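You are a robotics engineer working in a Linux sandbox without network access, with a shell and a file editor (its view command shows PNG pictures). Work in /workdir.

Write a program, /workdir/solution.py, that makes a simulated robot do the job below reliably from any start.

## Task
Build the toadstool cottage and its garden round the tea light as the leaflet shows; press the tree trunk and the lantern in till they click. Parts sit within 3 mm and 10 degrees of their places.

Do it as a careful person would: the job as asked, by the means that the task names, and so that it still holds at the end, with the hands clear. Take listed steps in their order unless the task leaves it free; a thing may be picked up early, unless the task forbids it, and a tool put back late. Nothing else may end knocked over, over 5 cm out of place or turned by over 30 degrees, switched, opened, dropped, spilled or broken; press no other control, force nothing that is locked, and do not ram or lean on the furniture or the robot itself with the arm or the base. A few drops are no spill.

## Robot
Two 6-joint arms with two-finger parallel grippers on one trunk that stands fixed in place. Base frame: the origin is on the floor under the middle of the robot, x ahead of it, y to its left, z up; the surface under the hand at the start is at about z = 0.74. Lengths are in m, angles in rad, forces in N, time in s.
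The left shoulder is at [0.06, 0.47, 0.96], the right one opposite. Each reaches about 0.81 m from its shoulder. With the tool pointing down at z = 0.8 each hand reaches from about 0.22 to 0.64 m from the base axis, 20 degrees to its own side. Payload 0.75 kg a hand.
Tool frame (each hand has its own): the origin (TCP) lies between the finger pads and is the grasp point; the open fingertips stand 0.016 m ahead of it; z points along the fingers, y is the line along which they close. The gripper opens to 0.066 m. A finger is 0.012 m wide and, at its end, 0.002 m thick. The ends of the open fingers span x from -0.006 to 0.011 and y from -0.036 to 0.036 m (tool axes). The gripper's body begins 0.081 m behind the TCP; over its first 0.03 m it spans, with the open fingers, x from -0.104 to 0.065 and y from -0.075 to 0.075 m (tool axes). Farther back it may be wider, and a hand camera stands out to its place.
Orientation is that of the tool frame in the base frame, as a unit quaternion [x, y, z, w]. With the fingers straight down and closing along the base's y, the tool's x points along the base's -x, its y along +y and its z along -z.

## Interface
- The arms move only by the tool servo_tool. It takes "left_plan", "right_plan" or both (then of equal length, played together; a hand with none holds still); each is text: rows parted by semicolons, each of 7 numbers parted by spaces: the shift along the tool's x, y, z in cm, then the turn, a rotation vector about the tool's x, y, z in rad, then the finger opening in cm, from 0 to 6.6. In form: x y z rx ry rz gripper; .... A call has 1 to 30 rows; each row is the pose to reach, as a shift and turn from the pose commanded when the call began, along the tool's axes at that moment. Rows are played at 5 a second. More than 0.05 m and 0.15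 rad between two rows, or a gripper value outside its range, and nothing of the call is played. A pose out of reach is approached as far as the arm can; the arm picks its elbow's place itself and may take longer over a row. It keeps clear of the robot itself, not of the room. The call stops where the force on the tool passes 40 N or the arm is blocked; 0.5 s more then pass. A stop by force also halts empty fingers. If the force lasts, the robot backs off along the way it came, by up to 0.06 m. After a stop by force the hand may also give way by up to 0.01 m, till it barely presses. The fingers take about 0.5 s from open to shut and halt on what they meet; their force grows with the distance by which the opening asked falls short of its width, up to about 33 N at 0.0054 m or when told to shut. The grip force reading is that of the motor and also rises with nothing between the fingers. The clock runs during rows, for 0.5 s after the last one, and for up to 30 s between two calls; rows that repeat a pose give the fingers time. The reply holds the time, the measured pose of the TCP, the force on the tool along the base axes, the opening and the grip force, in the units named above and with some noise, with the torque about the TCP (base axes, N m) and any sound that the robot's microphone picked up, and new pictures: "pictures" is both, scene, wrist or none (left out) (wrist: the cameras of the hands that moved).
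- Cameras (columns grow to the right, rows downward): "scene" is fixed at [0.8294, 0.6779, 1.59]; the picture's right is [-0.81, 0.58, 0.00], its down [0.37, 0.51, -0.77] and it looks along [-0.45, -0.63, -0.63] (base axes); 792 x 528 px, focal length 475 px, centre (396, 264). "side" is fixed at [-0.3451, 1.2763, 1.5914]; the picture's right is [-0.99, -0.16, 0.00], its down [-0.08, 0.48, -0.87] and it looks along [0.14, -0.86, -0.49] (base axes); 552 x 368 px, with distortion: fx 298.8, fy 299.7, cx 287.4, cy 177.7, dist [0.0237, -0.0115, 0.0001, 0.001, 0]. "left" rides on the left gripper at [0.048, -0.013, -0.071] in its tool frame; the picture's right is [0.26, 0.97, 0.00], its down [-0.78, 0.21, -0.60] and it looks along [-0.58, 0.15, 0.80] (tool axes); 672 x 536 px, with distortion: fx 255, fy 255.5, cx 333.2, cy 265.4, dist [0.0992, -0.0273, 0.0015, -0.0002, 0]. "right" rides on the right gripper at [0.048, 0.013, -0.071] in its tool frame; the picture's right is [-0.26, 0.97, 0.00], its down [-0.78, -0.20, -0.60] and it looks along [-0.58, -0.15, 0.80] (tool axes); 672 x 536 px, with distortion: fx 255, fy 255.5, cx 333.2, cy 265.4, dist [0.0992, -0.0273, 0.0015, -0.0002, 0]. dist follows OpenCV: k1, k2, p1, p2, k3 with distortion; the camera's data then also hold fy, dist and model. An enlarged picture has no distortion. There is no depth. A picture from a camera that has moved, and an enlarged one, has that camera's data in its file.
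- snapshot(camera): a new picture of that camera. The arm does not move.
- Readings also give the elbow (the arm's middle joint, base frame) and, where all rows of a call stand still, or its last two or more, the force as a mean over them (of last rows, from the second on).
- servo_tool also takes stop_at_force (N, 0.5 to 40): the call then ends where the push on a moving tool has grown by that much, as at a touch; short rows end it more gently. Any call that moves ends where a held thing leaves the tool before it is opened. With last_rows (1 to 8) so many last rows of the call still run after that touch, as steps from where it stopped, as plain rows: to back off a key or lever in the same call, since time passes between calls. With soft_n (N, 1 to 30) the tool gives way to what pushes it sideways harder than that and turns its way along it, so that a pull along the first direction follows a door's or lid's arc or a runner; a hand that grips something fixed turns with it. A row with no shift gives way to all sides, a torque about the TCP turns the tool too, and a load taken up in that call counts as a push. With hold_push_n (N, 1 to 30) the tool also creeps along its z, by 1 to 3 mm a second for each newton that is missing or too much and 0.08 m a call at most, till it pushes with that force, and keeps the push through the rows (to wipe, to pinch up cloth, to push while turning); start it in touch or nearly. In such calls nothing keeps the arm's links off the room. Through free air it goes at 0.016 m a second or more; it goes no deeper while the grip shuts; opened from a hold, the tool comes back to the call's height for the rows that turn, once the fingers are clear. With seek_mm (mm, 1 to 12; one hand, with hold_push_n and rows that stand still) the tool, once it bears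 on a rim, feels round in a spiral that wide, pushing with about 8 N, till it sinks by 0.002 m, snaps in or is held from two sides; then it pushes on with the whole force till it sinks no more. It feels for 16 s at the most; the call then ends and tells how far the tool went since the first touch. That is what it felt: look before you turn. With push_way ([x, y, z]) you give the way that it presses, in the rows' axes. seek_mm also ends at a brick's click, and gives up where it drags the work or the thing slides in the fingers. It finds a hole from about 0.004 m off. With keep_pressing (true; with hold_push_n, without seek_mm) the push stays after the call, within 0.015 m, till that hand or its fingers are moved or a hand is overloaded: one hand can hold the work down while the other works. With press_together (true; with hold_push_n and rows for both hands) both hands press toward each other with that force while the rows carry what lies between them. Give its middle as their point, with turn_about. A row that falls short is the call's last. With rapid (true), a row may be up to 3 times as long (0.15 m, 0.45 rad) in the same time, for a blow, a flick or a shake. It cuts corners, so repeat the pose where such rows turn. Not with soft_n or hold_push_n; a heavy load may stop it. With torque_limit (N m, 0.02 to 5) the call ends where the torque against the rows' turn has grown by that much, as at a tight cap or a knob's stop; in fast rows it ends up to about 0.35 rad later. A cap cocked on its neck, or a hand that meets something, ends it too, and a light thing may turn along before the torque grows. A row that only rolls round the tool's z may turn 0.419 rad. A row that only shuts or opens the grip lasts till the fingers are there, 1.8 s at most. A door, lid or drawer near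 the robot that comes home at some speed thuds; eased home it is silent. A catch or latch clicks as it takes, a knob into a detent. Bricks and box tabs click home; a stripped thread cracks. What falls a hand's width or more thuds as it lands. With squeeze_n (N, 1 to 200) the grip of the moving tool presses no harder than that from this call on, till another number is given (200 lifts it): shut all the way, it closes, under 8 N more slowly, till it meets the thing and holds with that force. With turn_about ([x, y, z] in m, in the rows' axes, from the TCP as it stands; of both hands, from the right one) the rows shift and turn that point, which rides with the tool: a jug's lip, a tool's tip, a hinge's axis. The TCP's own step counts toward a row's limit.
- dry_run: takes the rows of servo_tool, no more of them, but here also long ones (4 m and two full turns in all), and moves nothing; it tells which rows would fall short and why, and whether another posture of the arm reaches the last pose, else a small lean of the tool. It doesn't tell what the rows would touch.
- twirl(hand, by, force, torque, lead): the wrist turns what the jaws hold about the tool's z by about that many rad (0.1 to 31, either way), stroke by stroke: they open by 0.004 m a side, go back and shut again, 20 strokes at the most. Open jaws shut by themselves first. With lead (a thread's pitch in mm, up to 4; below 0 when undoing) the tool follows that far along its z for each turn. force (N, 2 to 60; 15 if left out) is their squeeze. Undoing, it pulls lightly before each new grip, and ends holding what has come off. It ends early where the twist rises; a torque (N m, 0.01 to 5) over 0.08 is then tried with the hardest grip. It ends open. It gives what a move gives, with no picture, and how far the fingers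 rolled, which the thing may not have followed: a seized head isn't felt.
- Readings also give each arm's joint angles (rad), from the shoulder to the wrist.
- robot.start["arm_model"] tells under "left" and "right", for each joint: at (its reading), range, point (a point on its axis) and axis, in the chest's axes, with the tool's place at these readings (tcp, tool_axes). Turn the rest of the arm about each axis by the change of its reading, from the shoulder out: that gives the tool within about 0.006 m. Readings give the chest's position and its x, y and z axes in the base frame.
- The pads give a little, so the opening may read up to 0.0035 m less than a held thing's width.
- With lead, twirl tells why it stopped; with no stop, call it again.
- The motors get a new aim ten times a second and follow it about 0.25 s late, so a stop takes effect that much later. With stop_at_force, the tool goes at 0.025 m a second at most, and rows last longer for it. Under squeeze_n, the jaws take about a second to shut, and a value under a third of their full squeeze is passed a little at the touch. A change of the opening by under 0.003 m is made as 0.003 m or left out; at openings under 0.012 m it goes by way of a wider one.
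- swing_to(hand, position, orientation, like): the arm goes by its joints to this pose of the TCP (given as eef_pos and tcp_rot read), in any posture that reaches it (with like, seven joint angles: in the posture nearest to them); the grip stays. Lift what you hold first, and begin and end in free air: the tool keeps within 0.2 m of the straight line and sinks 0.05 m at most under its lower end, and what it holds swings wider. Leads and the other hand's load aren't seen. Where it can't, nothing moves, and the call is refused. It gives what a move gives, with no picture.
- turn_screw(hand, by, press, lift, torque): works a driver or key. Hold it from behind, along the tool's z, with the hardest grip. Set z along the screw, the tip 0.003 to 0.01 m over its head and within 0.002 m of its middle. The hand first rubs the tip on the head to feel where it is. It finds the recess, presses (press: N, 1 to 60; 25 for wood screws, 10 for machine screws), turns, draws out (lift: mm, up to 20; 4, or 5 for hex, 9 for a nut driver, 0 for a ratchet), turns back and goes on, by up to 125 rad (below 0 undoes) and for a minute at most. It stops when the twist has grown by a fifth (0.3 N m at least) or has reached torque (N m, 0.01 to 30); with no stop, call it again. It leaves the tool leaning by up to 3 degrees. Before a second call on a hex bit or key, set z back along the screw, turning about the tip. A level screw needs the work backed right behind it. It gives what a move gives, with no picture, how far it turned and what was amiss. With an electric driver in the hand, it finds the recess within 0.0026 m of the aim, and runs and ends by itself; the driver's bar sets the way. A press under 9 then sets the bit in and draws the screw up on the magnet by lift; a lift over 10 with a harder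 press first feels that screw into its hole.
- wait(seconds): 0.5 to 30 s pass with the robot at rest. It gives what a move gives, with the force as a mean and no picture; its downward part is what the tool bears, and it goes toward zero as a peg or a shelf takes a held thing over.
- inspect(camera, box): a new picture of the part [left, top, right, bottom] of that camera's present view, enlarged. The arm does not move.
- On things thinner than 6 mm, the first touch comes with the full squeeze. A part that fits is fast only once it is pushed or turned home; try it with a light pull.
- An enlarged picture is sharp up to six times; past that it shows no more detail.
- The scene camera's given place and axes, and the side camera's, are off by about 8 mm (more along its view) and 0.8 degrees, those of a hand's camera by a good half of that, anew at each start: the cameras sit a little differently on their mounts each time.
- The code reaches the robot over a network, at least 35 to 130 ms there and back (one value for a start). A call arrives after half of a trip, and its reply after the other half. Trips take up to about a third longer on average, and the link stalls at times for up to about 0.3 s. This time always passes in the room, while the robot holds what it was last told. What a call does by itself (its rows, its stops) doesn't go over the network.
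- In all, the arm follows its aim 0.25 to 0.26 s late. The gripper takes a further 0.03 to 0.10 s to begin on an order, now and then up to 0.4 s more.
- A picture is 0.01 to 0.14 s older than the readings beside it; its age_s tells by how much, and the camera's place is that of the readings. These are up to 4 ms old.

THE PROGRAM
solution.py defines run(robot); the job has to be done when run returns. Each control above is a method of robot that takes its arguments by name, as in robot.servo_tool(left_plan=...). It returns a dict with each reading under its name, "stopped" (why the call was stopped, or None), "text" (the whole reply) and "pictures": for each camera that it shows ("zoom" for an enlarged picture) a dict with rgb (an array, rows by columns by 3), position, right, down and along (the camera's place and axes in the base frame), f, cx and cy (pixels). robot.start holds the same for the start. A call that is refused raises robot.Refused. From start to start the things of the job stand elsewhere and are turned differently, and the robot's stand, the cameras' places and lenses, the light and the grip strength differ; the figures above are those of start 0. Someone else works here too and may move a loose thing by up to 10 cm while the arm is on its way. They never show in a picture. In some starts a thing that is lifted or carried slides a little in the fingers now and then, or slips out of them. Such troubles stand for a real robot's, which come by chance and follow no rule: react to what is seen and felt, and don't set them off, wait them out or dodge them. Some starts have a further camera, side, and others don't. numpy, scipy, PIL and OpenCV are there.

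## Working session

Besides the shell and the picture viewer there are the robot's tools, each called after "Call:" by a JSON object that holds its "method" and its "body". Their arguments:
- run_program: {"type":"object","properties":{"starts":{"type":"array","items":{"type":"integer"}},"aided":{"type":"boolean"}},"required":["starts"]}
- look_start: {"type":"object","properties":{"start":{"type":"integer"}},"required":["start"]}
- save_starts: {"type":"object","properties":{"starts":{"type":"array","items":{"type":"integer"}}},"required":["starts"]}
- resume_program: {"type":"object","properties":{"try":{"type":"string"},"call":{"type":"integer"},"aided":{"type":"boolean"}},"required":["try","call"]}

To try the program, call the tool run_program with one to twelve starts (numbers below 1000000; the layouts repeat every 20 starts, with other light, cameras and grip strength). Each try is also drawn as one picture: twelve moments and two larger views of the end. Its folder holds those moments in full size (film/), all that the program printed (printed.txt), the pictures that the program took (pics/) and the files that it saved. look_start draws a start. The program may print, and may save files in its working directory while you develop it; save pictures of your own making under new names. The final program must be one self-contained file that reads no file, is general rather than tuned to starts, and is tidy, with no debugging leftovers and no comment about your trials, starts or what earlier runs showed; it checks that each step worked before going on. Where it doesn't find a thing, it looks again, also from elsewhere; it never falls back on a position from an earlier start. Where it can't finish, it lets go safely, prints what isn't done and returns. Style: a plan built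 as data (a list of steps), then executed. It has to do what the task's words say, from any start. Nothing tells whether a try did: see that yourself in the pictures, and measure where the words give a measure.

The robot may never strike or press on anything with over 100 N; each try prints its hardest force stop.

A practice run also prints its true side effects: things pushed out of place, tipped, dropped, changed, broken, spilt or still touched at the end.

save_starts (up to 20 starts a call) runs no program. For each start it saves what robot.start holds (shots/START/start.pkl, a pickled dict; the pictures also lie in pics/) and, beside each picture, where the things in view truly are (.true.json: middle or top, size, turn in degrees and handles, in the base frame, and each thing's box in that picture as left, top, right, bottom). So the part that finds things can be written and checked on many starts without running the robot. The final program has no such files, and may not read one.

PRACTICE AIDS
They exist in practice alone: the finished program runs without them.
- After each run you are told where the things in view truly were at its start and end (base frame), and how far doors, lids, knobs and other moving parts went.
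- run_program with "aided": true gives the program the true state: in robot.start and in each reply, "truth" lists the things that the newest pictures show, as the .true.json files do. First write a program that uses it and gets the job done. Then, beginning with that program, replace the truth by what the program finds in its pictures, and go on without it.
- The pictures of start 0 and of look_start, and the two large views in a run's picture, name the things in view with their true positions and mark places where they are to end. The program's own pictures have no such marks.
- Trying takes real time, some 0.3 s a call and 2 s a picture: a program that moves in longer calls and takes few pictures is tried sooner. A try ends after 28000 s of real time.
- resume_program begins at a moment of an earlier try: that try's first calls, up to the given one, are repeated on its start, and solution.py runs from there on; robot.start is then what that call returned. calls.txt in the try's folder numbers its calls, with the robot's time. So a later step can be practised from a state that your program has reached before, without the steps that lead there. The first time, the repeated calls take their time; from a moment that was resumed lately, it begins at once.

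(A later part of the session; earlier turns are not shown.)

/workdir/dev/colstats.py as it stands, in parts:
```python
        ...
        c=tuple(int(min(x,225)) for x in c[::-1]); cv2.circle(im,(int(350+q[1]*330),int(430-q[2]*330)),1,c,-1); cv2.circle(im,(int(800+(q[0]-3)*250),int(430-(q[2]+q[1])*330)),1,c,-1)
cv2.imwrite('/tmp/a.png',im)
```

```bash
cd /workdir && cat > dev/ms.py <<'E'
# ms.py RUN:n ... -> /tmp/a.png
import sys,cv2,numpy as np
ims=[]
for a in sys.argv[2:]:
    s,n=a.split(':'); im=cv2.imread(f'/workdir/runs/{sys.argv[1]}_start{s}/m{int(n):03d}.jpg'); cv2.putText(im,s,(5,45),0,0.6,(0,0,255),2); ims.append(im)
w=max(i.shape[1] for i in ims); ims=[np.pad(i,((0,0),(0,w-i.shape[1]),(0,0))) for i in ims]
if len(ims)>2:
    ims+=[ims[0]*0]*(len(ims)%2); im=np.vstack([np.hstack(ims[i:i+2]) for i in range(0,len(ims),2)]); im=cv2.resize(im,None,fx=0.8,fy=0.8,interpolation=cv2.INTER_AREA)
else: im=np.vstack(ims)
cv2.imwrite('/tmp/a.png',im)
E
dev/py dev/ms.py 024 22:226 22:228 21:246 23:206 22:81 31:15; sed -n 484,490p runs/024_start22/printed.txt | cut -c1-140;  sed -n 168,173p runs/024_start22/printed.txt | cut -c1-140; sed -n 26,33p runs/024_start31/printed.txt | cut -c1-140;  sed -n 418,424p runs/024_start23/printed.txt | cut -c1-240
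```

```text
[754]   m225 small tier s=0.93 n=377 d(  0.4   0.3  -0.4)mm ( -0.3   0.1   0.3)deg doubt 0.14
[754]     height 15.9 aside 1.58 turn 0.8
[759]   settle right d(  0.8  -1.4  -0.2)mm (  0.0   0.0   0.0)deg x5 left [-0.24 -0.25 -0.74]
[763]   m227 small tier s=0.90 n=377 d(  0.0   0.1  -0.2)mm (  0.2  -0.5   0.4)deg doubt 0.15
[763]     height 16.1 aside 0.50 turn 0.8
[764]   slide right [ 0.02  0.03 -9.42] short [0.53 0.02 0.38] F [0.53 0.12 2.  ]
[767]   m228 trunk FAILED
[263]     height -0.1 aside 0.21 turn 0.8
[263] SEATED window d( -0.2  -0.0  -0.1)mm ( -0.1   0.6  -0.5)deg
[263] ===== 5 roof real 711 clock 571.7
[263] PICK roof left [429.95 -86.13  25.04] tilt 38 w 15.0 open 26.0 q [-1.1   0.95  1.03  0.64  0.66 -0.93]
[266]   m81 roof FAILED
Looking anew, as the roof is not where it was expected.
[66]   slide right [ 0.01  0.03 25.  ] short [-1.65 -0.6  -2.08] F [ 0.54  0.57 -2.54]
[69]   m14 tea light s=0.86 n=344 d(  0.5   0.8   0.3)mm (  0.1   0.1   0.0)deg doubt 0.13
[69]     height 0.2 aside 0.79 turn 0.1
[69] SEATED tea light d(  0.4   0.7   0.2)mm (  0.1   0.1  -0.0)deg
[69] ===== 1 wall real 279 clock 186.8
[69] PICK wall right [459.93  64.84  25.15] tilt 37 w 56.2 open 66.0 q [ 1.08  1.11  0.81 -0.61  0.91 -1.75]
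[73]   m15 wall FAILED
Looking anew, as the wall is not where it was expected.
[608]     height 0.1 aside 0.31 turn 1.5
[608] SEATED medium tier d(  0.3  -0.1   0.1)mm ( -1.1   1.0  -0.4)deg
[608] ===== 13 small tier real 1781 clock 1184.6
[608] PICK small tier left [495.29 304.94  12.07] tilt 30 w 26.5 open 37.5 q [-0.56  0.75  1.52  0.53  1.05 -2.09]
[611]   m206 small tier FAILED
Looking anew, as the small tier is not where it was expected.
[637] CONFIRM ['small tier 0.01/179 0.3', 'roof 0.84/387 0.6', 'wall 0.72/339 0.6', 'tea light 0.00/0 0.0', 'large tier 0.00/0 0.0', 'medium tier 0.65/205 0.5', 'window 0.00/0 0.0', 'window 0.00/0 0.0', 'door 0.73/43 0.7', 'trunk 0.59/68 0.
```

```bash
cd /workdir && ls -la . src dev && wc -l src/*.py
```

```text
.:
total 156
drwxr-xr-x  8 agent agent   4096 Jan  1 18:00 .
drwxr-xr-x 22 root  root    4096 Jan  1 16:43 ..
drwxr-xr-x  2 agent agent   4096 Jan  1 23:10 dev
drwxr-xr-x  2 agent agent   4096 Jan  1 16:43 pics
drwxr-xr-x 61 agent agent   4096 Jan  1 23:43 runs
drwxr-xr-x 22 agent agent   4096 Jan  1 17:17 shots
-rw-r--r--  1 agent agent 124642 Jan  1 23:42 solution.py
drwxr-xr-x  2 agent agent   4096 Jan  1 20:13 src
drwxr-xr-x  3 agent agent   4096 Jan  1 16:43 start0

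dev:
total 23084
drwxr-xr-x 2 agent agent     4096 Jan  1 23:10 .
drwxr-xr-x 8 agent agent     4096 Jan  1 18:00 ..
-rw-r--r-- 1 agent agent    34384 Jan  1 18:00 V.pkl
-rw-r--r-- 1 agent agent     1225 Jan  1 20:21 aims.py
-rw-r--r-- 1 agent agent 21562526 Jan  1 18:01 ba.pkl
-rw-r--r-- 1 agent agent  1790838 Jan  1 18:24 col.pkl
-rw-r--r-- 1 agent agent     2806 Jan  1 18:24 colstats.py
-rw-r--r-- 1 agent agent     1331 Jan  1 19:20 cover.py
-rw-r--r-- 1 agent agent     4388 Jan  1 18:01 dims.py
-rw-r--r-- 1 agent agent     2528 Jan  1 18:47 dims2.py
-rw-r--r-- 1 agent agent      414 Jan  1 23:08 ed.py
-rw-r--r-- 1 agent agent     1188 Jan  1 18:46 fingers.py
-rwxr-xr-x 1 agent agent      535 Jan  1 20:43 go
-rw-r--r-- 1 agent agent     4147 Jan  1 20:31 lib.py
-rw-r--r-- 1 agent agent      989 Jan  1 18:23 locshots.py
-rw-r--r-- 1 agent agent      950 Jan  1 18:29 logs.py
-rw-r--r-- 1 agent agent      307 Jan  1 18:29 mk.py
-rw-r--r-- 1 agent agent      922 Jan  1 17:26 mont.py
-rw-r--r-- 1 agent agent      572 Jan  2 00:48 ms.py
-rw-r--r-- 1 agent agent      857 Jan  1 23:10 off.py
-rwxr-xr-x 1 agent agent      283 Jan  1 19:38 par
-rwxr-xr-x 1 agent agent      106 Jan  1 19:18 py
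-rw-r--r-- 1 agent agent      869 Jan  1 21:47 rep.py
-rw-r--r-- 1 agent agent      941 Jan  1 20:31 rm.py
-rw-r--r-- 1 agent agent     9013 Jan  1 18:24 shots.pkl
-rw-r--r-- 1 agent agent     1663 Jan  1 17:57 showv.py
-rw-r--r-- 1 agent agent     1169 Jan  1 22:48 st.py
-rw-r--r-- 1 agent agent     1313 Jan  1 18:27 t_cal.py
-rw-r--r-- 1 agent agent     2545 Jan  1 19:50 t_find.py
-rw-r--r-- 1 agent agent     1208 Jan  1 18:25 t_fit.py
-rw-r--r-- 1 agent agent      881 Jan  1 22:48 t_lag.py
-rw-r--r-- 1 agent agent     1724 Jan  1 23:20 t_plan.py
-rw-r--r-- 1 agent agent      899 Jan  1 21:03 t_re.py
-rw-r--r-- 1 agent agent     1171 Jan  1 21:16 t_watch.py
-rw-r--r-- 1 agent agent      626 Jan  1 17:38 tile.py
-rw-r--r-- 1 agent agent     6749 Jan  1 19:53 w_1.pkl
-rw-r--r-- 1 agent agent     6269 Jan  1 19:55 w_12.pkl
-rw-r--r-- 1 agent agent     6149 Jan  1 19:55 w_15.pkl
-rw-r--r-- 1 agent agent     4913 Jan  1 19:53 w_2.pkl
-rw-r--r-- 1 agent agent     6269 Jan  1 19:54 w_4.pkl
-rw-r--r-- 1 agent agent     6149 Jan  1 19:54 w_5.pkl
-rw-r--r-- 1 agent agent     6149 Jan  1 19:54 w_6.pkl
-rw-r--r-- 1 agent agent     6389 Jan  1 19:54 w_8.pkl
-rw-r--r-- 1 agent agent     3781 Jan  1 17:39 x_common.py
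-rw-r--r-- 1 agent agent     8703 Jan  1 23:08 x_debug.py
-rw-r--r-- 1 agent agent     5785 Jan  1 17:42 x_grid.py
-rw-r--r-- 1 agent agent      913 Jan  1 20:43 x_log.py

src:
total 144
drwxr-xr-x 2 agent agent  4096 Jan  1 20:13 .
drwxr-xr-x 8 agent agent  4096 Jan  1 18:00 ..
-rw-r--r-- 1 agent agent  2098 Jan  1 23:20 a_geom.py
-rw-r--r-- 1 agent agent  9070 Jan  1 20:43 b_shape.py
-rw-r--r-- 1 agent agent  8768 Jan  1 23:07 c_view.py
-rw-r--r-- 1 agent agent  8969 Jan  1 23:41 d_parts.py
-rw-r--r-- 1 agent agent  7493 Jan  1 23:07 e_fit.py
-rw-r--r-- 1 agent agent  8177 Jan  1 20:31 f_kinematics.py
-rw-r--r-- 1 agent agent  1201 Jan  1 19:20 g_hand.py
-rw-r--r-- 1 agent agent 13907 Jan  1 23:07 h_arm.py
-rw-r--r-- 1 agent agent 14155 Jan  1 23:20 i_world.py
-rw-r--r-- 1 agent agent 12102 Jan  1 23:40 j_plan.py
-rw-r--r-- 1 agent agent 11199 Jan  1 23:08 k_crew.py
-rw-r--r-- 1 agent agent 17878 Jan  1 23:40 l_work.py
    94 src/a_geom.py
   188 src/b_shape.py
   163 src/c_view.py
   170 src/d_parts.py
   146 src/e_fit.py
   172 src/f_kinematics.py
    26 src/g_hand.py
   259 src/h_arm.py
   248 src/i_world.py
   249 src/j_plan.py
   206 src/k_crew.py
   376 src/l_work.py
  2297 total
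```

View /tmp/a.png

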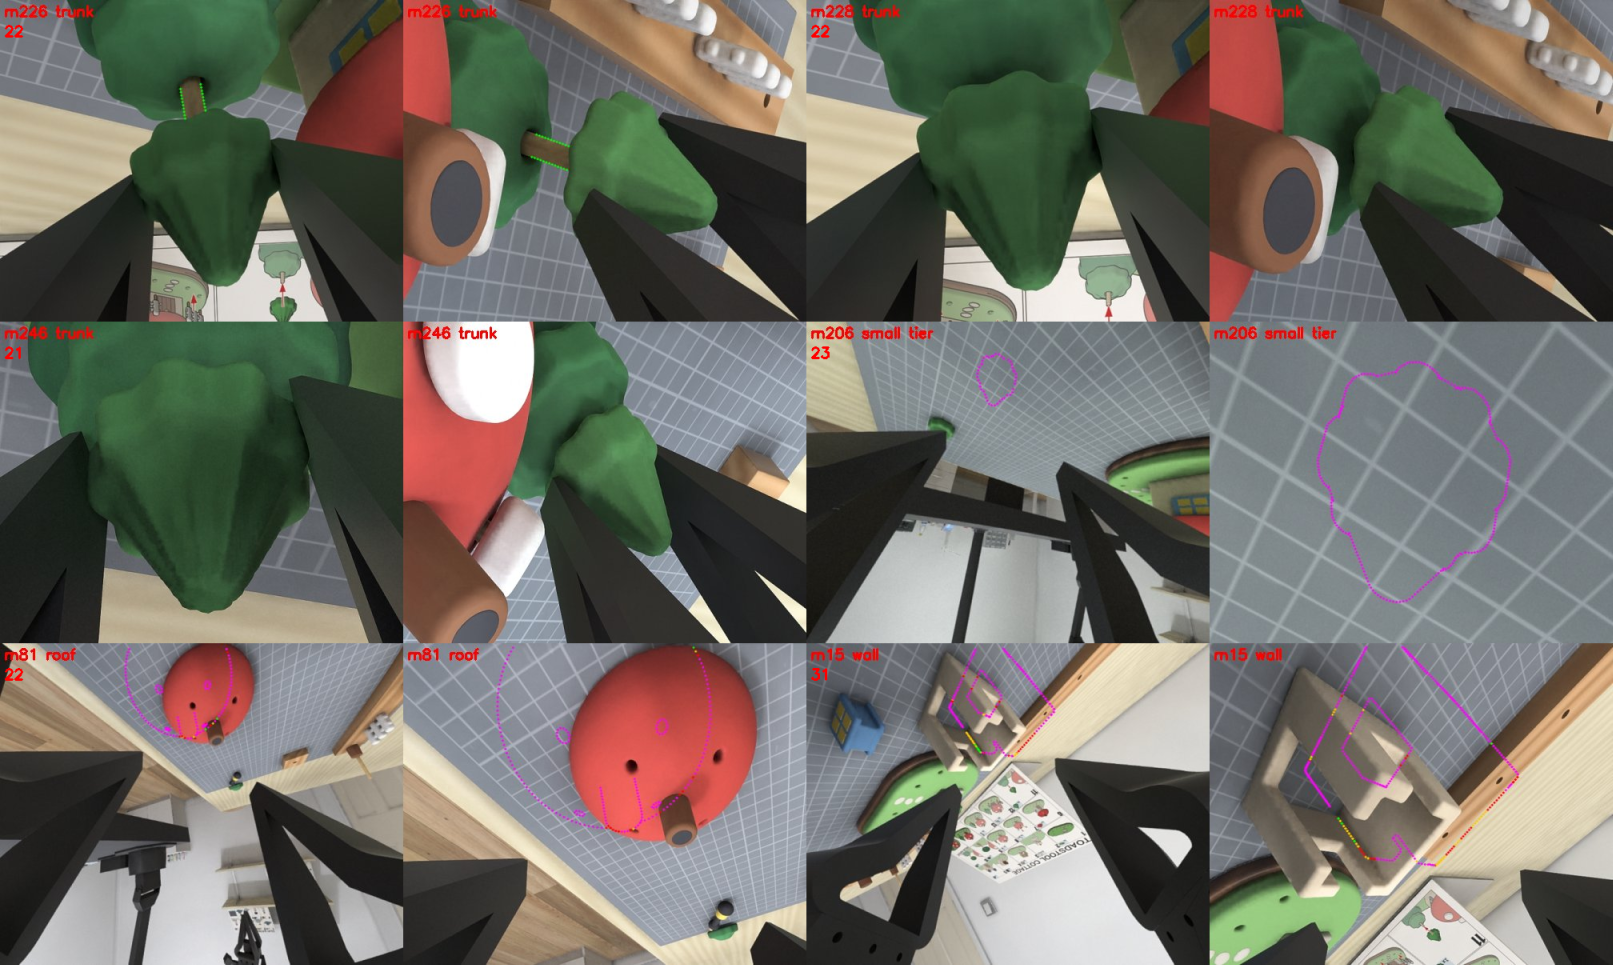

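```bash
cd /workdir && cat src/a_geom.py src/b_shape.py src/c_view.py
```

```text
from contextlib import suppress
from dataclasses import dataclass, replace
from functools import cache, cached_property
from itertools import product

import cv2
import numpy as np
from scipy import ndimage
from scipy.spatial import ConvexHull
from scipy.spatial.transform import Rotation

MM = 0.001
DEG = np.pi / 180
UP = np.array([0.0, 0.0, 1.0])


# ---------------------------------------------------------------- rigid motions

def norm(v):
    return np.linalg.norm(v, axis=-1)


def unit(v):
    v = np.asarray(v, float)
    return v / np.maximum(norm(v), 1e-12)[..., None]


def turn(vector):
    return cv2.Rodrigues(np.asarray(vector, float))[0]


def turn_vector(R):
    return Rotation.from_matrix(R).as_rotvec()


def angle_between(a, b):
    return np.arccos(np.clip(np.sum(unit(a) * unit(b), axis=-1), -1, 1))


def rot_x(a):
    return turn([a, 0, 0])


def rot_y(a):
    return turn([0, a, 0])


def rot_z(a):
    return turn([0, 0, a])


def shortest_turn(a, b):
    """The least rotation that takes direction a to direction b."""
    axis = np.cross(a, b)
    if norm(axis) < 1e-9:
        axis = np.cross(a, [0.6, 0.48, 0.64])
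    return turn(unit(axis) * angle_between(a, b))


def pose(R=None, p=(0, 0, 0)):
    T = np.eye(4)
    if R is not None:
        T[:3, :3] = R
    T[:3, 3] = p
    return T


def inverse(T):
    return pose(T[:3, :3].T, -T[:3, :3].T @ T[:3, 3])


def apply(T, points):
    return np.asarray(points) @ T[:3, :3].T + T[:3, 3]


def shifted(T, shift):
    return pose(T[:3, :3], T[:3, 3] + shift)


def nudged(T, step):
    """T turned about its own origin by step[:3] and shifted by step[3:], both in world axes."""
    return pose(turn(step[:3]) @ T[:3, :3], T[:3, 3] + step[3:])


def difference(T, T0):
    """The step that nudges T0 to T."""
    return np.r_[turn_vector(T[:3, :3] @ T0[:3, :3].T), T[:3, 3] - T0[:3, 3]]


def certainty(turn_sigma, shift_sigma):
    """Information matrix of a pose that is known to these standard deviations."""
    return np.diag(np.r_[np.ones(3) / np.square(turn_sigma), np.ones(3) / np.square(shift_sigma)])


# ---------------------------------------------------------------- shapes: unions of convex pieces

@dataclass
class Piece:
    colour: str
    points: np.ndarray
    normals: np.ndarray = None      # of the planes that bound it; a flat mark has none
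    facing: np.ndarray = None       # a flat mark shows only to this side

    def moved(self, R=None, p=(0, 0, 0)):
        R = np.eye(3) if R is None else R
        return Piece(self.colour, self.points @ R.T + p,
                     *(None if v is None else v @ R.T for v in (self.normals, self.facing)))


def circle(count):
    a = np.arange(count) * 2 * np.pi / count
    return np.c_[np.cos(a), np.sin(a)]


def hull_normals(points):
    normals = ConvexHull(points).equations[:, :3]
    return normals[np.unique(np.round(normals, 2) + 0.0, axis=0, return_index=True)[1]]


def rounded(corners, steps=3):
    """A profile from corners (radius, height, fillet), each fillet replaced by a curve."""
    c = np.array(corners, float)
    around = np.vstack([[0, c[0, 1]], c[:, :2], [0, c[-1, 1]]])
    out = []
    for before, corner, after, fillet in zip(around, around[1:], around[2:], c[:, 2]):
        a, b = corner + unit(before - corner) * fillet, corner + unit(after - corner) * fillet
        for t in np.linspace(0, 1, steps + 1) if fillet else [0]:
            weights = np.array([(1 - t) ** 2, 1.414 * t * (1 - t), t * t])
            out.append(weights @ [a, corner, b] / weights.sum())
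    return np.array(out)


def lathe(colour, corners, stretch=0, count=40):
    """A convex body of revolution about z; stretch draws its two halves apart along y."""
    def spin(profile, n):
        ring = circle(n)
        points = np.vstack([np.c_[ring * r, np.full(n, z)] for r, z in profile])
        return np.vstack([points + [0, stretch, 0], points - [0, stretch, 0]]) if stretch else points
    profile = rounded(corners)
    return Piece(colour, spin(profile, count), hull_normals(spin(rounded(corners, 1), 12 + 8 * (profile[:, 0].max() > 20))))


def block(colour, low, high, fillet=0.0):
    """A box with rounded edges."""
    signs = np.array([[x, y, z] for x in (-1, 1) for y in (-1, 1) for z in (-1, 1)])
    ball = unit([[x, y, z] for x in (0, 0.5, 1) for y in (0, 0.5, 1) for z in (0, 0.5, 1) if max(x, y, z) == 1])
    middle, half = (np.add(low, high)) / 2, np.abs(np.subtract(high, low)) / 2
    corner = half - fillet + (ball * fillet if fillet else np.zeros((1, 3)))
    sides = [v for v in np.ndindex(3, 3, 3) if 0 < np.abs(np.subtract(v, 1)).sum() <= (2 if fillet else 1)]
    return Piece(colour, middle + (signs[:, None] * corner).reshape(-1, 3), unit(np.subtract(sides, 1)))


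def solid(colour, points):
    points = np.array(points, float)
    return Piece(colour, points, hull_normals(points))


def mark(colour, outline):
    """A flat convex mark in the plane z = 0 that faces up."""
    return Piece(colour, np.c_[outline, np.zeros(len(outline))], facing=UP)


def disc(colour, radius):
    return mark(colour, circle(24) * radius)


class Shape:
    """A rigid thing, given by pieces in millimetres and kept in metres."""

    def __init__(self, pieces):
        self.pieces = pieces
        self.colours = np.array([p.colour for p in pieces])
        self.points = np.vstack([p.points for p in pieces]) * MM
        self.bounds = np.cumsum([0] + [len(p.points) for p in pieces])
        self.solids = np.array([i for i, p in enumerate(pieces) if p.normals is not None])
        bodies = [pieces[i] for i in self.solids]
        self.normals = np.vstack([p.normals for p in bodies])
        self.offsets = np.concatenate([(p.points @ p.normals.T).max(0) for p in bodies]) * MM
        self.first_plane = np.cumsum([0] + [len(p.normals) for p in bodies])[:-1]
        self.low, self.high = self.points.min(0), self.points.max(0)
        self.centre = (self.low + self.high) / 2
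        self.radius = norm(self.points - self.centre).max()

    @cached_property
    def wire(self):
        """Points along the edges of the solid pieces, a few millimetres apart."""
        lines = []
        for piece in (self.pieces[i] for i in self.solids):
            corners = piece.points[ConvexHull(piece.points).simplices]
            a, b = corners.reshape(-1, 3), np.roll(corners, 1, axis=1).reshape(-1, 3)
            counts = (norm(b - a) // 2).astype(int) + 1
            share = (np.arange(counts.sum()) - np.repeat(np.cumsum(counts) - counts, counts)) / np.repeat(counts, counts)
            lines.append(np.repeat(a, counts, axis=0) + np.repeat(b - a, counts, axis=0) * share[:, None])
        points = np.vstack(lines)
        return points[np.unique(np.round(points / 2).astype(int) @ [1, 1000, 1000000], return_index=True)[1]] * MM

    def distance(self, points):
        """A lower bound of each point's distance from the shape, negative inside."""
        return np.maximum.reduceat(points @ self.normals.T - self.offsets, self.first_plane, axis=1).min(1)

    def entries(self, eye, points):
        """For each ray from the eye through a point and each solid piece: where it enters (1 at the point), or inf."""
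        slope = ((points - eye) @ self.normals.T).astype(np.float32)
        slope[slope == 0] = 1e-12
        t = (self.offsets - self.normals @ eye).astype(np.float32) / slope
        enter = np.maximum.reduceat(np.where(slope < 0, t, 0), self.first_plane, axis=1)
        leave = np.minimum.reduceat(np.where(slope > 0, t, np.inf), self.first_plane, axis=1)
        return np.where(enter < leave, enter, np.inf)

    def outline(self, T, spacing):
        """Points on the visible outlines of the pieces; T is the shape's pose in the camera's frame.

        Gives the points and the outward normals of their planes of sight, both in the shape's frame, and their pieces.
        """
        seen = apply(T, self.points)
        flat = (seen[:, :2] / np.maximum(seen[:, 2:], 1e-3)).astype(np.float32)
        eye = inverse(T)[:3, 3]
        first, second, share, owner = [], [], [], []
        for i, piece in enumerate(self.pieces):
            lo, hi = self.bounds[i:i + 2]
            if piece.facing is not None and piece.facing @ unit(eye - self.points[lo]) < 0.25:
                continue
            a = lo + cv2.convexHull(flat[lo:hi] * 1000, returnPoints=False)[:, 0]
            b = np.roll(a, -1)
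            ends = np.cumsum(norm(flat[b] - flat[a]))
            count = int(np.clip(ends[-1] / spacing, 8, 160))
            along = (np.arange(count) + 0.5) / count * ends[-1]
            k = np.minimum(np.searchsorted(ends, along), len(a) - 1)
            first.append(a[k])
            second.append(b[k])
            share.append(1 - (ends[k] - along) / np.maximum(norm(flat[b[k]] - flat[a[k]]), 1e-9))
            owner.append(np.full(count, i))
        first, second, share, owner = map(np.concatenate, (first, second, share, owner))
        edge = self.points[second] - self.points[first]
        points = self.points[first] + edge * share[:, None]
        outward = unit(np.cross(edge, points - eye))
        entry = self.entries(eye, points + outward * 0.4 * MM)
        entry[owner[:, None] == self.solids] = np.inf
        nearest = entry.min(1)
        beside = np.where(np.isfinite(nearest), self.solids[entry.argmin(1)], -1)
        is_mark = ~np.isin(owner, self.solids)
        hidden = (nearest - 1) * norm(points - eye) < np.where(is_mark, -4 * MM, -0.5 * MM)
        keep = ~hidden & ((beside < 0) | (self.colours[beside] != self.colours[owner]))
        return points[keep], outward[keep], owner[keep]


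class Body:
    """A shape at a pose in the world."""

    def __init__(self, shape, T):
        self.shape, self.T = shape, T

    @property
    def centre(self):
        return apply(self.T, self.shape.centre)

    def distance(self, points, limit):
        """The least distance of these points from the body, up to the limit."""
        points = (points - self.T[:3, 3]) @ self.T[:3, :3]
        points = points[((points > self.shape.low - limit) & (points < self.shape.high + limit)).all(1)]
        return min(self.shape.distance(points).min(), limit) if len(points) else limit

    def gap(self, other, limit):
        """The room between two bodies, up to the limit; negative where they overlap."""
        if norm(self.centre - other.centre) > self.shape.radius + other.shape.radius + limit:
            return limit
        return min(self.distance(apply(other.T, other.shape.wire), limit), other.distance(apply(self.T, self.shape.points), limit))

    def hides(self, eye, points):
        rays = points - eye
        t = np.clip(np.sum((self.centre - eye) * rays, 1) / np.sum(rays * rays, 1), 0, 1)
        near = norm(eye + rays * t[:, None] - self.centre) < self.shape.radius
        if near.any():
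            back = inverse(self.T)
            entry = self.shape.entries(apply(back, eye), apply(back, points[near])).min(1)
            near[near] = (entry - 1) * norm(rays[near]) < -1.0 * MM
        return near


def corners(*bodies):
    return np.vstack([apply(body.T, body.shape.points) for body in bodies])


# ---------------------------------------------------------------- pictures
# The world frame lies in the top of the cutting mat, along the lines of its grid.

CELL = 10 * MM


def given_pose(picture):
    axes = np.array([picture["right"], picture["down"], picture["along"]]).T
    return pose(Rotation.from_matrix(axes).as_matrix(), picture["position"])


class View:
    """A picture and the pose T of its camera."""

    def __init__(self, picture, T):
        self.rgb, self.T, self.given = picture["rgb"], T, given_pose(picture)
        self.size = np.array(self.rgb.shape[1::-1])
        self.lens = picture.get("dist")
        self.focal = np.array([picture["f"], picture.get("fy", picture["f"])])
        self.middle = np.array([picture["cx"], picture["cy"]]) - ((0.4, 0.0) if self.lens is None else 0.4)
        self.balance = np.ones(3)       # gains that bring the mat to its usual colour
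        self.screens = []               # bodies that hide things in this picture alone: the robot's fingers
        self.tints = ()                 # of the light that may fall on what the picture is taken for
        self.blurs = {}

    def colours(self, pixels, step):
        """The balanced colours at these pixels, smooth enough to be sampled in such steps."""
        level = int(np.clip(np.round(np.log2(step / 0.7)), 0, 3))
        if level not in self.blurs:
            self.blurs[level] = cv2.GaussianBlur(self.rgb * np.uint16(64), (0, 0), (0.6, 0.9, 1.6, 3.0)[level])
        return sample(self.blurs[level], pixels) * np.float32(self.balance / 64)

    @property
    def eye(self):
        return self.T[:3, 3]

    def pixels(self, seen):
        """Where points in the camera's frame show."""
        depth = np.maximum(seen[..., 2], 1e-4)
        x, y = seen[..., 0] / depth, seen[..., 1] / depth
        if self.lens is not None:
            k1, k2, p1, p2, k3 = self.lens
            r2 = np.minimum(x * x + y * y, 3.2)
            k = 1 + r2 * (k1 + r2 * (k2 + r2 * k3))
            x, y = x * k + 2 * p1 * x * y + p2 * (r2 + 2 * x * x), y * k + p1 * (r2 + 2 * y * y) + 2 * p2 * x * y
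        return np.clip(np.stack([x, y], -1) * self.focal + self.middle, -9999, 9999)

    def project(self, points):
        return self.pixels((points - self.eye) @ self.T[:3, :3])

    def shows(self, pixels, margin=2):
        return ((pixels >= margin) & (pixels <= self.size - 1 - margin)).all(-1)

    def rays(self, pixels):
        flat = (np.reshape(pixels, (-1, 2)) - self.middle) / self.focal
        if self.lens is not None:
            flat = cv2.undistortPointsIter(flat[:, None], np.eye(3), np.array(self.lens), None, None, (3, 30, 1e-7))[:, 0]
        return unit(np.c_[flat, np.ones(len(flat))] @ self.T[:3, :3].T)

    def on_level(self, pixels, z):
        rays = self.rays(pixels)
        return self.eye + rays * ((z - self.eye[2]) / np.minimum(rays[:, 2], -1e-3))[:, None]

    def level_map(self, xs, ys, z):
        """The pixel of each point of a level raster; rows follow xs and columns ys."""
        R = self.T[:3, :3].astype(np.float32)
        seen = (np.float32(xs - self.eye[0])[:, None, None] * R[0] + np.float32(ys - self.eye[1])[:, None] * R[1]
                + np.float32(z - self.eye[2]) * R[2])
        return self.pixels(seen).astype(np.float32)


def sample(image, pixels, method=cv2.INTER_LINEAR):
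    return cv2.remap(image, np.asarray(pixels, np.float32), None, method, borderMode=cv2.BORDER_REPLICATE)


# ---------------------------------------------------------------- where a camera is, from the grid of the mat

def grid_marks(view):
    """Points on the grid's lines as the view's present pose lays them out.

    Columns: x, y, the axis across the line, pixels per millimetre across it, the mat's colour beside it.
    """
    xs, ys = (view.eye[k] + np.arange(-0.45, 0.45, CELL) for k in (0, 1))
    coarse = view.level_map(xs, ys, 0)
    scale = np.maximum(norm(np.gradient(coarse, axis=0)), norm(np.gradient(coarse, axis=1))) / 10
    sharp = view.shows(coarse) & (scale > 0.6)
    sharp &= sample(view.rgb, coarse, cv2.INTER_NEAREST).sum(2) > 150
    if sharp.sum() < 4:
        return np.zeros((0, 7))
    step, i, j = 0.4 * MM, *np.nonzero(sharp)
    lines = [np.arange(v[k.min()] - CELL, v[k.max()] + CELL, step) for v, k in ((xs, i), (ys, j))]
    image, shrink = view.rgb.astype(np.float32), np.median(scale[sharp]) * 0.4
    if shrink > 1.5:
        image = cv2.GaussianBlur(image, (0, 0), 0.35 * shrink)
    found = []
    for axis in (0, 1):
        across, along = lines[axis], lines[1 - axis][::2]
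        pixels = view.level_map(across, along, 0) if axis == 0 else view.level_map(along, across, 0).swapaxes(0, 1)
        colour = cv2.GaussianBlur(sample(image, pixels, cv2.INTER_CUBIC), (0, 0), sigmaX=1.1, sigmaY=1.0)[:, ::3]
        pixels, along = pixels[:, ::3], along[::3]
        light = np.log(colour.sum(2).clip(30))
        middle, before, after, beside = light[6:-6], light[:-12], light[12:], (colour[:-12] + colour[12:]) / 2
        ridge, bend = middle - np.maximum(before, after), 2 * middle - light[4:-8] - light[8:-4]
        red, green, blue = np.moveaxis(beside, 2, 0)
        good = (ridge > 0.025) & (np.abs(before - after) < 0.8 * ridge) & view.shows(pixels[6:-6], 5)
        good &= (blue > 0.97 * red) & (blue > 0.95 * green) & (blue < 1.6 * red) & (red + green + blue > 150)
        i, j = np.nonzero(good[1:-1] & (bend[1:-1] > bend[:-2]) & (bend[1:-1] >= bend[2:]))
        a, b, c = bend[i, j], bend[i + 1, j], bend[i + 2, j]
        place = np.c_[across[i + 7] + step * 0.5 * (a - c) / (a - 2 * b + c - 1e-9), along[j]]
        tangent = unit(pixels[i + 7, np.minimum(j + 1, len(along) - 1)] - pixels[i + 7, np.maximum(j - 1, 0)])
        normal = pixels[i + 8, j] - pixels[i + 7, j]
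        sharpness = np.abs(tangent[:, 0] * normal[:, 1] - tangent[:, 1] * normal[:, 0]) * MM / step
        marks = np.c_[place[:, ::1 - 2 * axis], np.full(len(i), axis), sharpness, beside[i + 1, j]]
        found.append(marks[sharpness > 0.55])
    marks = np.vstack(found)
    return marks[np.random.default_rng(0).permutation(len(marks))[:4000]]


def fit_grid(view, doubt):
    """The camera's pose from the grid, up to whole cells: (pose, information, the mat's colour), or None.

    The fit starts in the clearest patch and takes in marks as soon as it can tell which line they lie on.
    doubt gives the standard deviations of the view's present turn and height.
    """
    marks = grid_marks(view)
    axis, rows = marks[:, 2].astype(int), np.arange(len(marks))
    if min((axis == 0).sum(), (axis == 1).sum()) < 25:
        return None
    sights = np.c_[marks[:, :2], np.zeros(len(marks))] - view.eye
    noise = np.hypot(0.06 * MM, 0.2 * MM / marks[:, 3])
    patch = np.unique(np.floor(marks[:, :2] / 0.03), axis=0, return_inverse=True)[1].ravel()
    phase = np.zeros((patch.max() + 1, 2), complex)
    np.add.at(phase, (patch, axis), np.exp(2j * np.pi * marks[rows, axis] / CELL) * np.minimum(marks[:, 3], 1.5))
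    prior, best = certainty(doubt[0], np.array([0.02, 0.02, doubt[1]])), None
    for seed in np.argsort(-np.abs(phase).min(1))[:4]:
        T = first = pose(p=view.eye - np.r_[np.angle(phase[seed]) / (2 * np.pi) * CELL, 0])
        spread = np.where(patch == seed, 0, 1.0)
        for round_ in range(14):
            rays = sights @ T[:3, :3].T
            reach = rays * (-T[2, 3] / rays[:, 2])[:, None]
            miss = (T[axis, 3] + reach[rows, axis] + CELL / 2) % CELL - CELL / 2
            slope = np.eye(3)[axis] - np.outer(rays[rows, axis] / rays[:, 2], UP)
            J = np.c_[np.cross(reach, slope), slope]
            if round_:
                spread = np.sum(J @ covariance * J, 1)
            loose = noise ** 2 + 4 * spread + (round_ < 4) * (1.2 * MM * 0.55 ** round_) ** 2
            weight = 0.2 * (spread < (0.6 * MM) ** 2) / noise ** 2 / (1 + miss ** 2 / (4 * loose)) ** 2
            information = J.T @ (J * weight[:, None])
            covariance = np.linalg.inv(information + prior)
            step = -covariance @ (J.T @ (weight * miss) + prior @ difference(T, first))
            T = nudged(T, step)
            if round_ > 4 and np.abs(step[3:]).max() < 0.003 * MM:
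                break
        fits = np.abs(miss) < 2.5 * noise + 0.1 * MM
        share = min(fits[axis == 0].mean(), fits[axis == 1].mean())
        if best is None or share > best[0]:
            best = share, T, information, np.median(marks[fits, 4:], axis=0) if fits.any() else None
        if share > 0.7:
            break
    share, T, information, colour = best
    cells = np.r_[np.round((view.eye - T[:3, 3])[:2] / CELL), 0]
    return (pose(T[:3, :3] @ view.T[:3, :3], T[:3, 3] + cells * CELL), information, colour) if share > 0.55 else None
```

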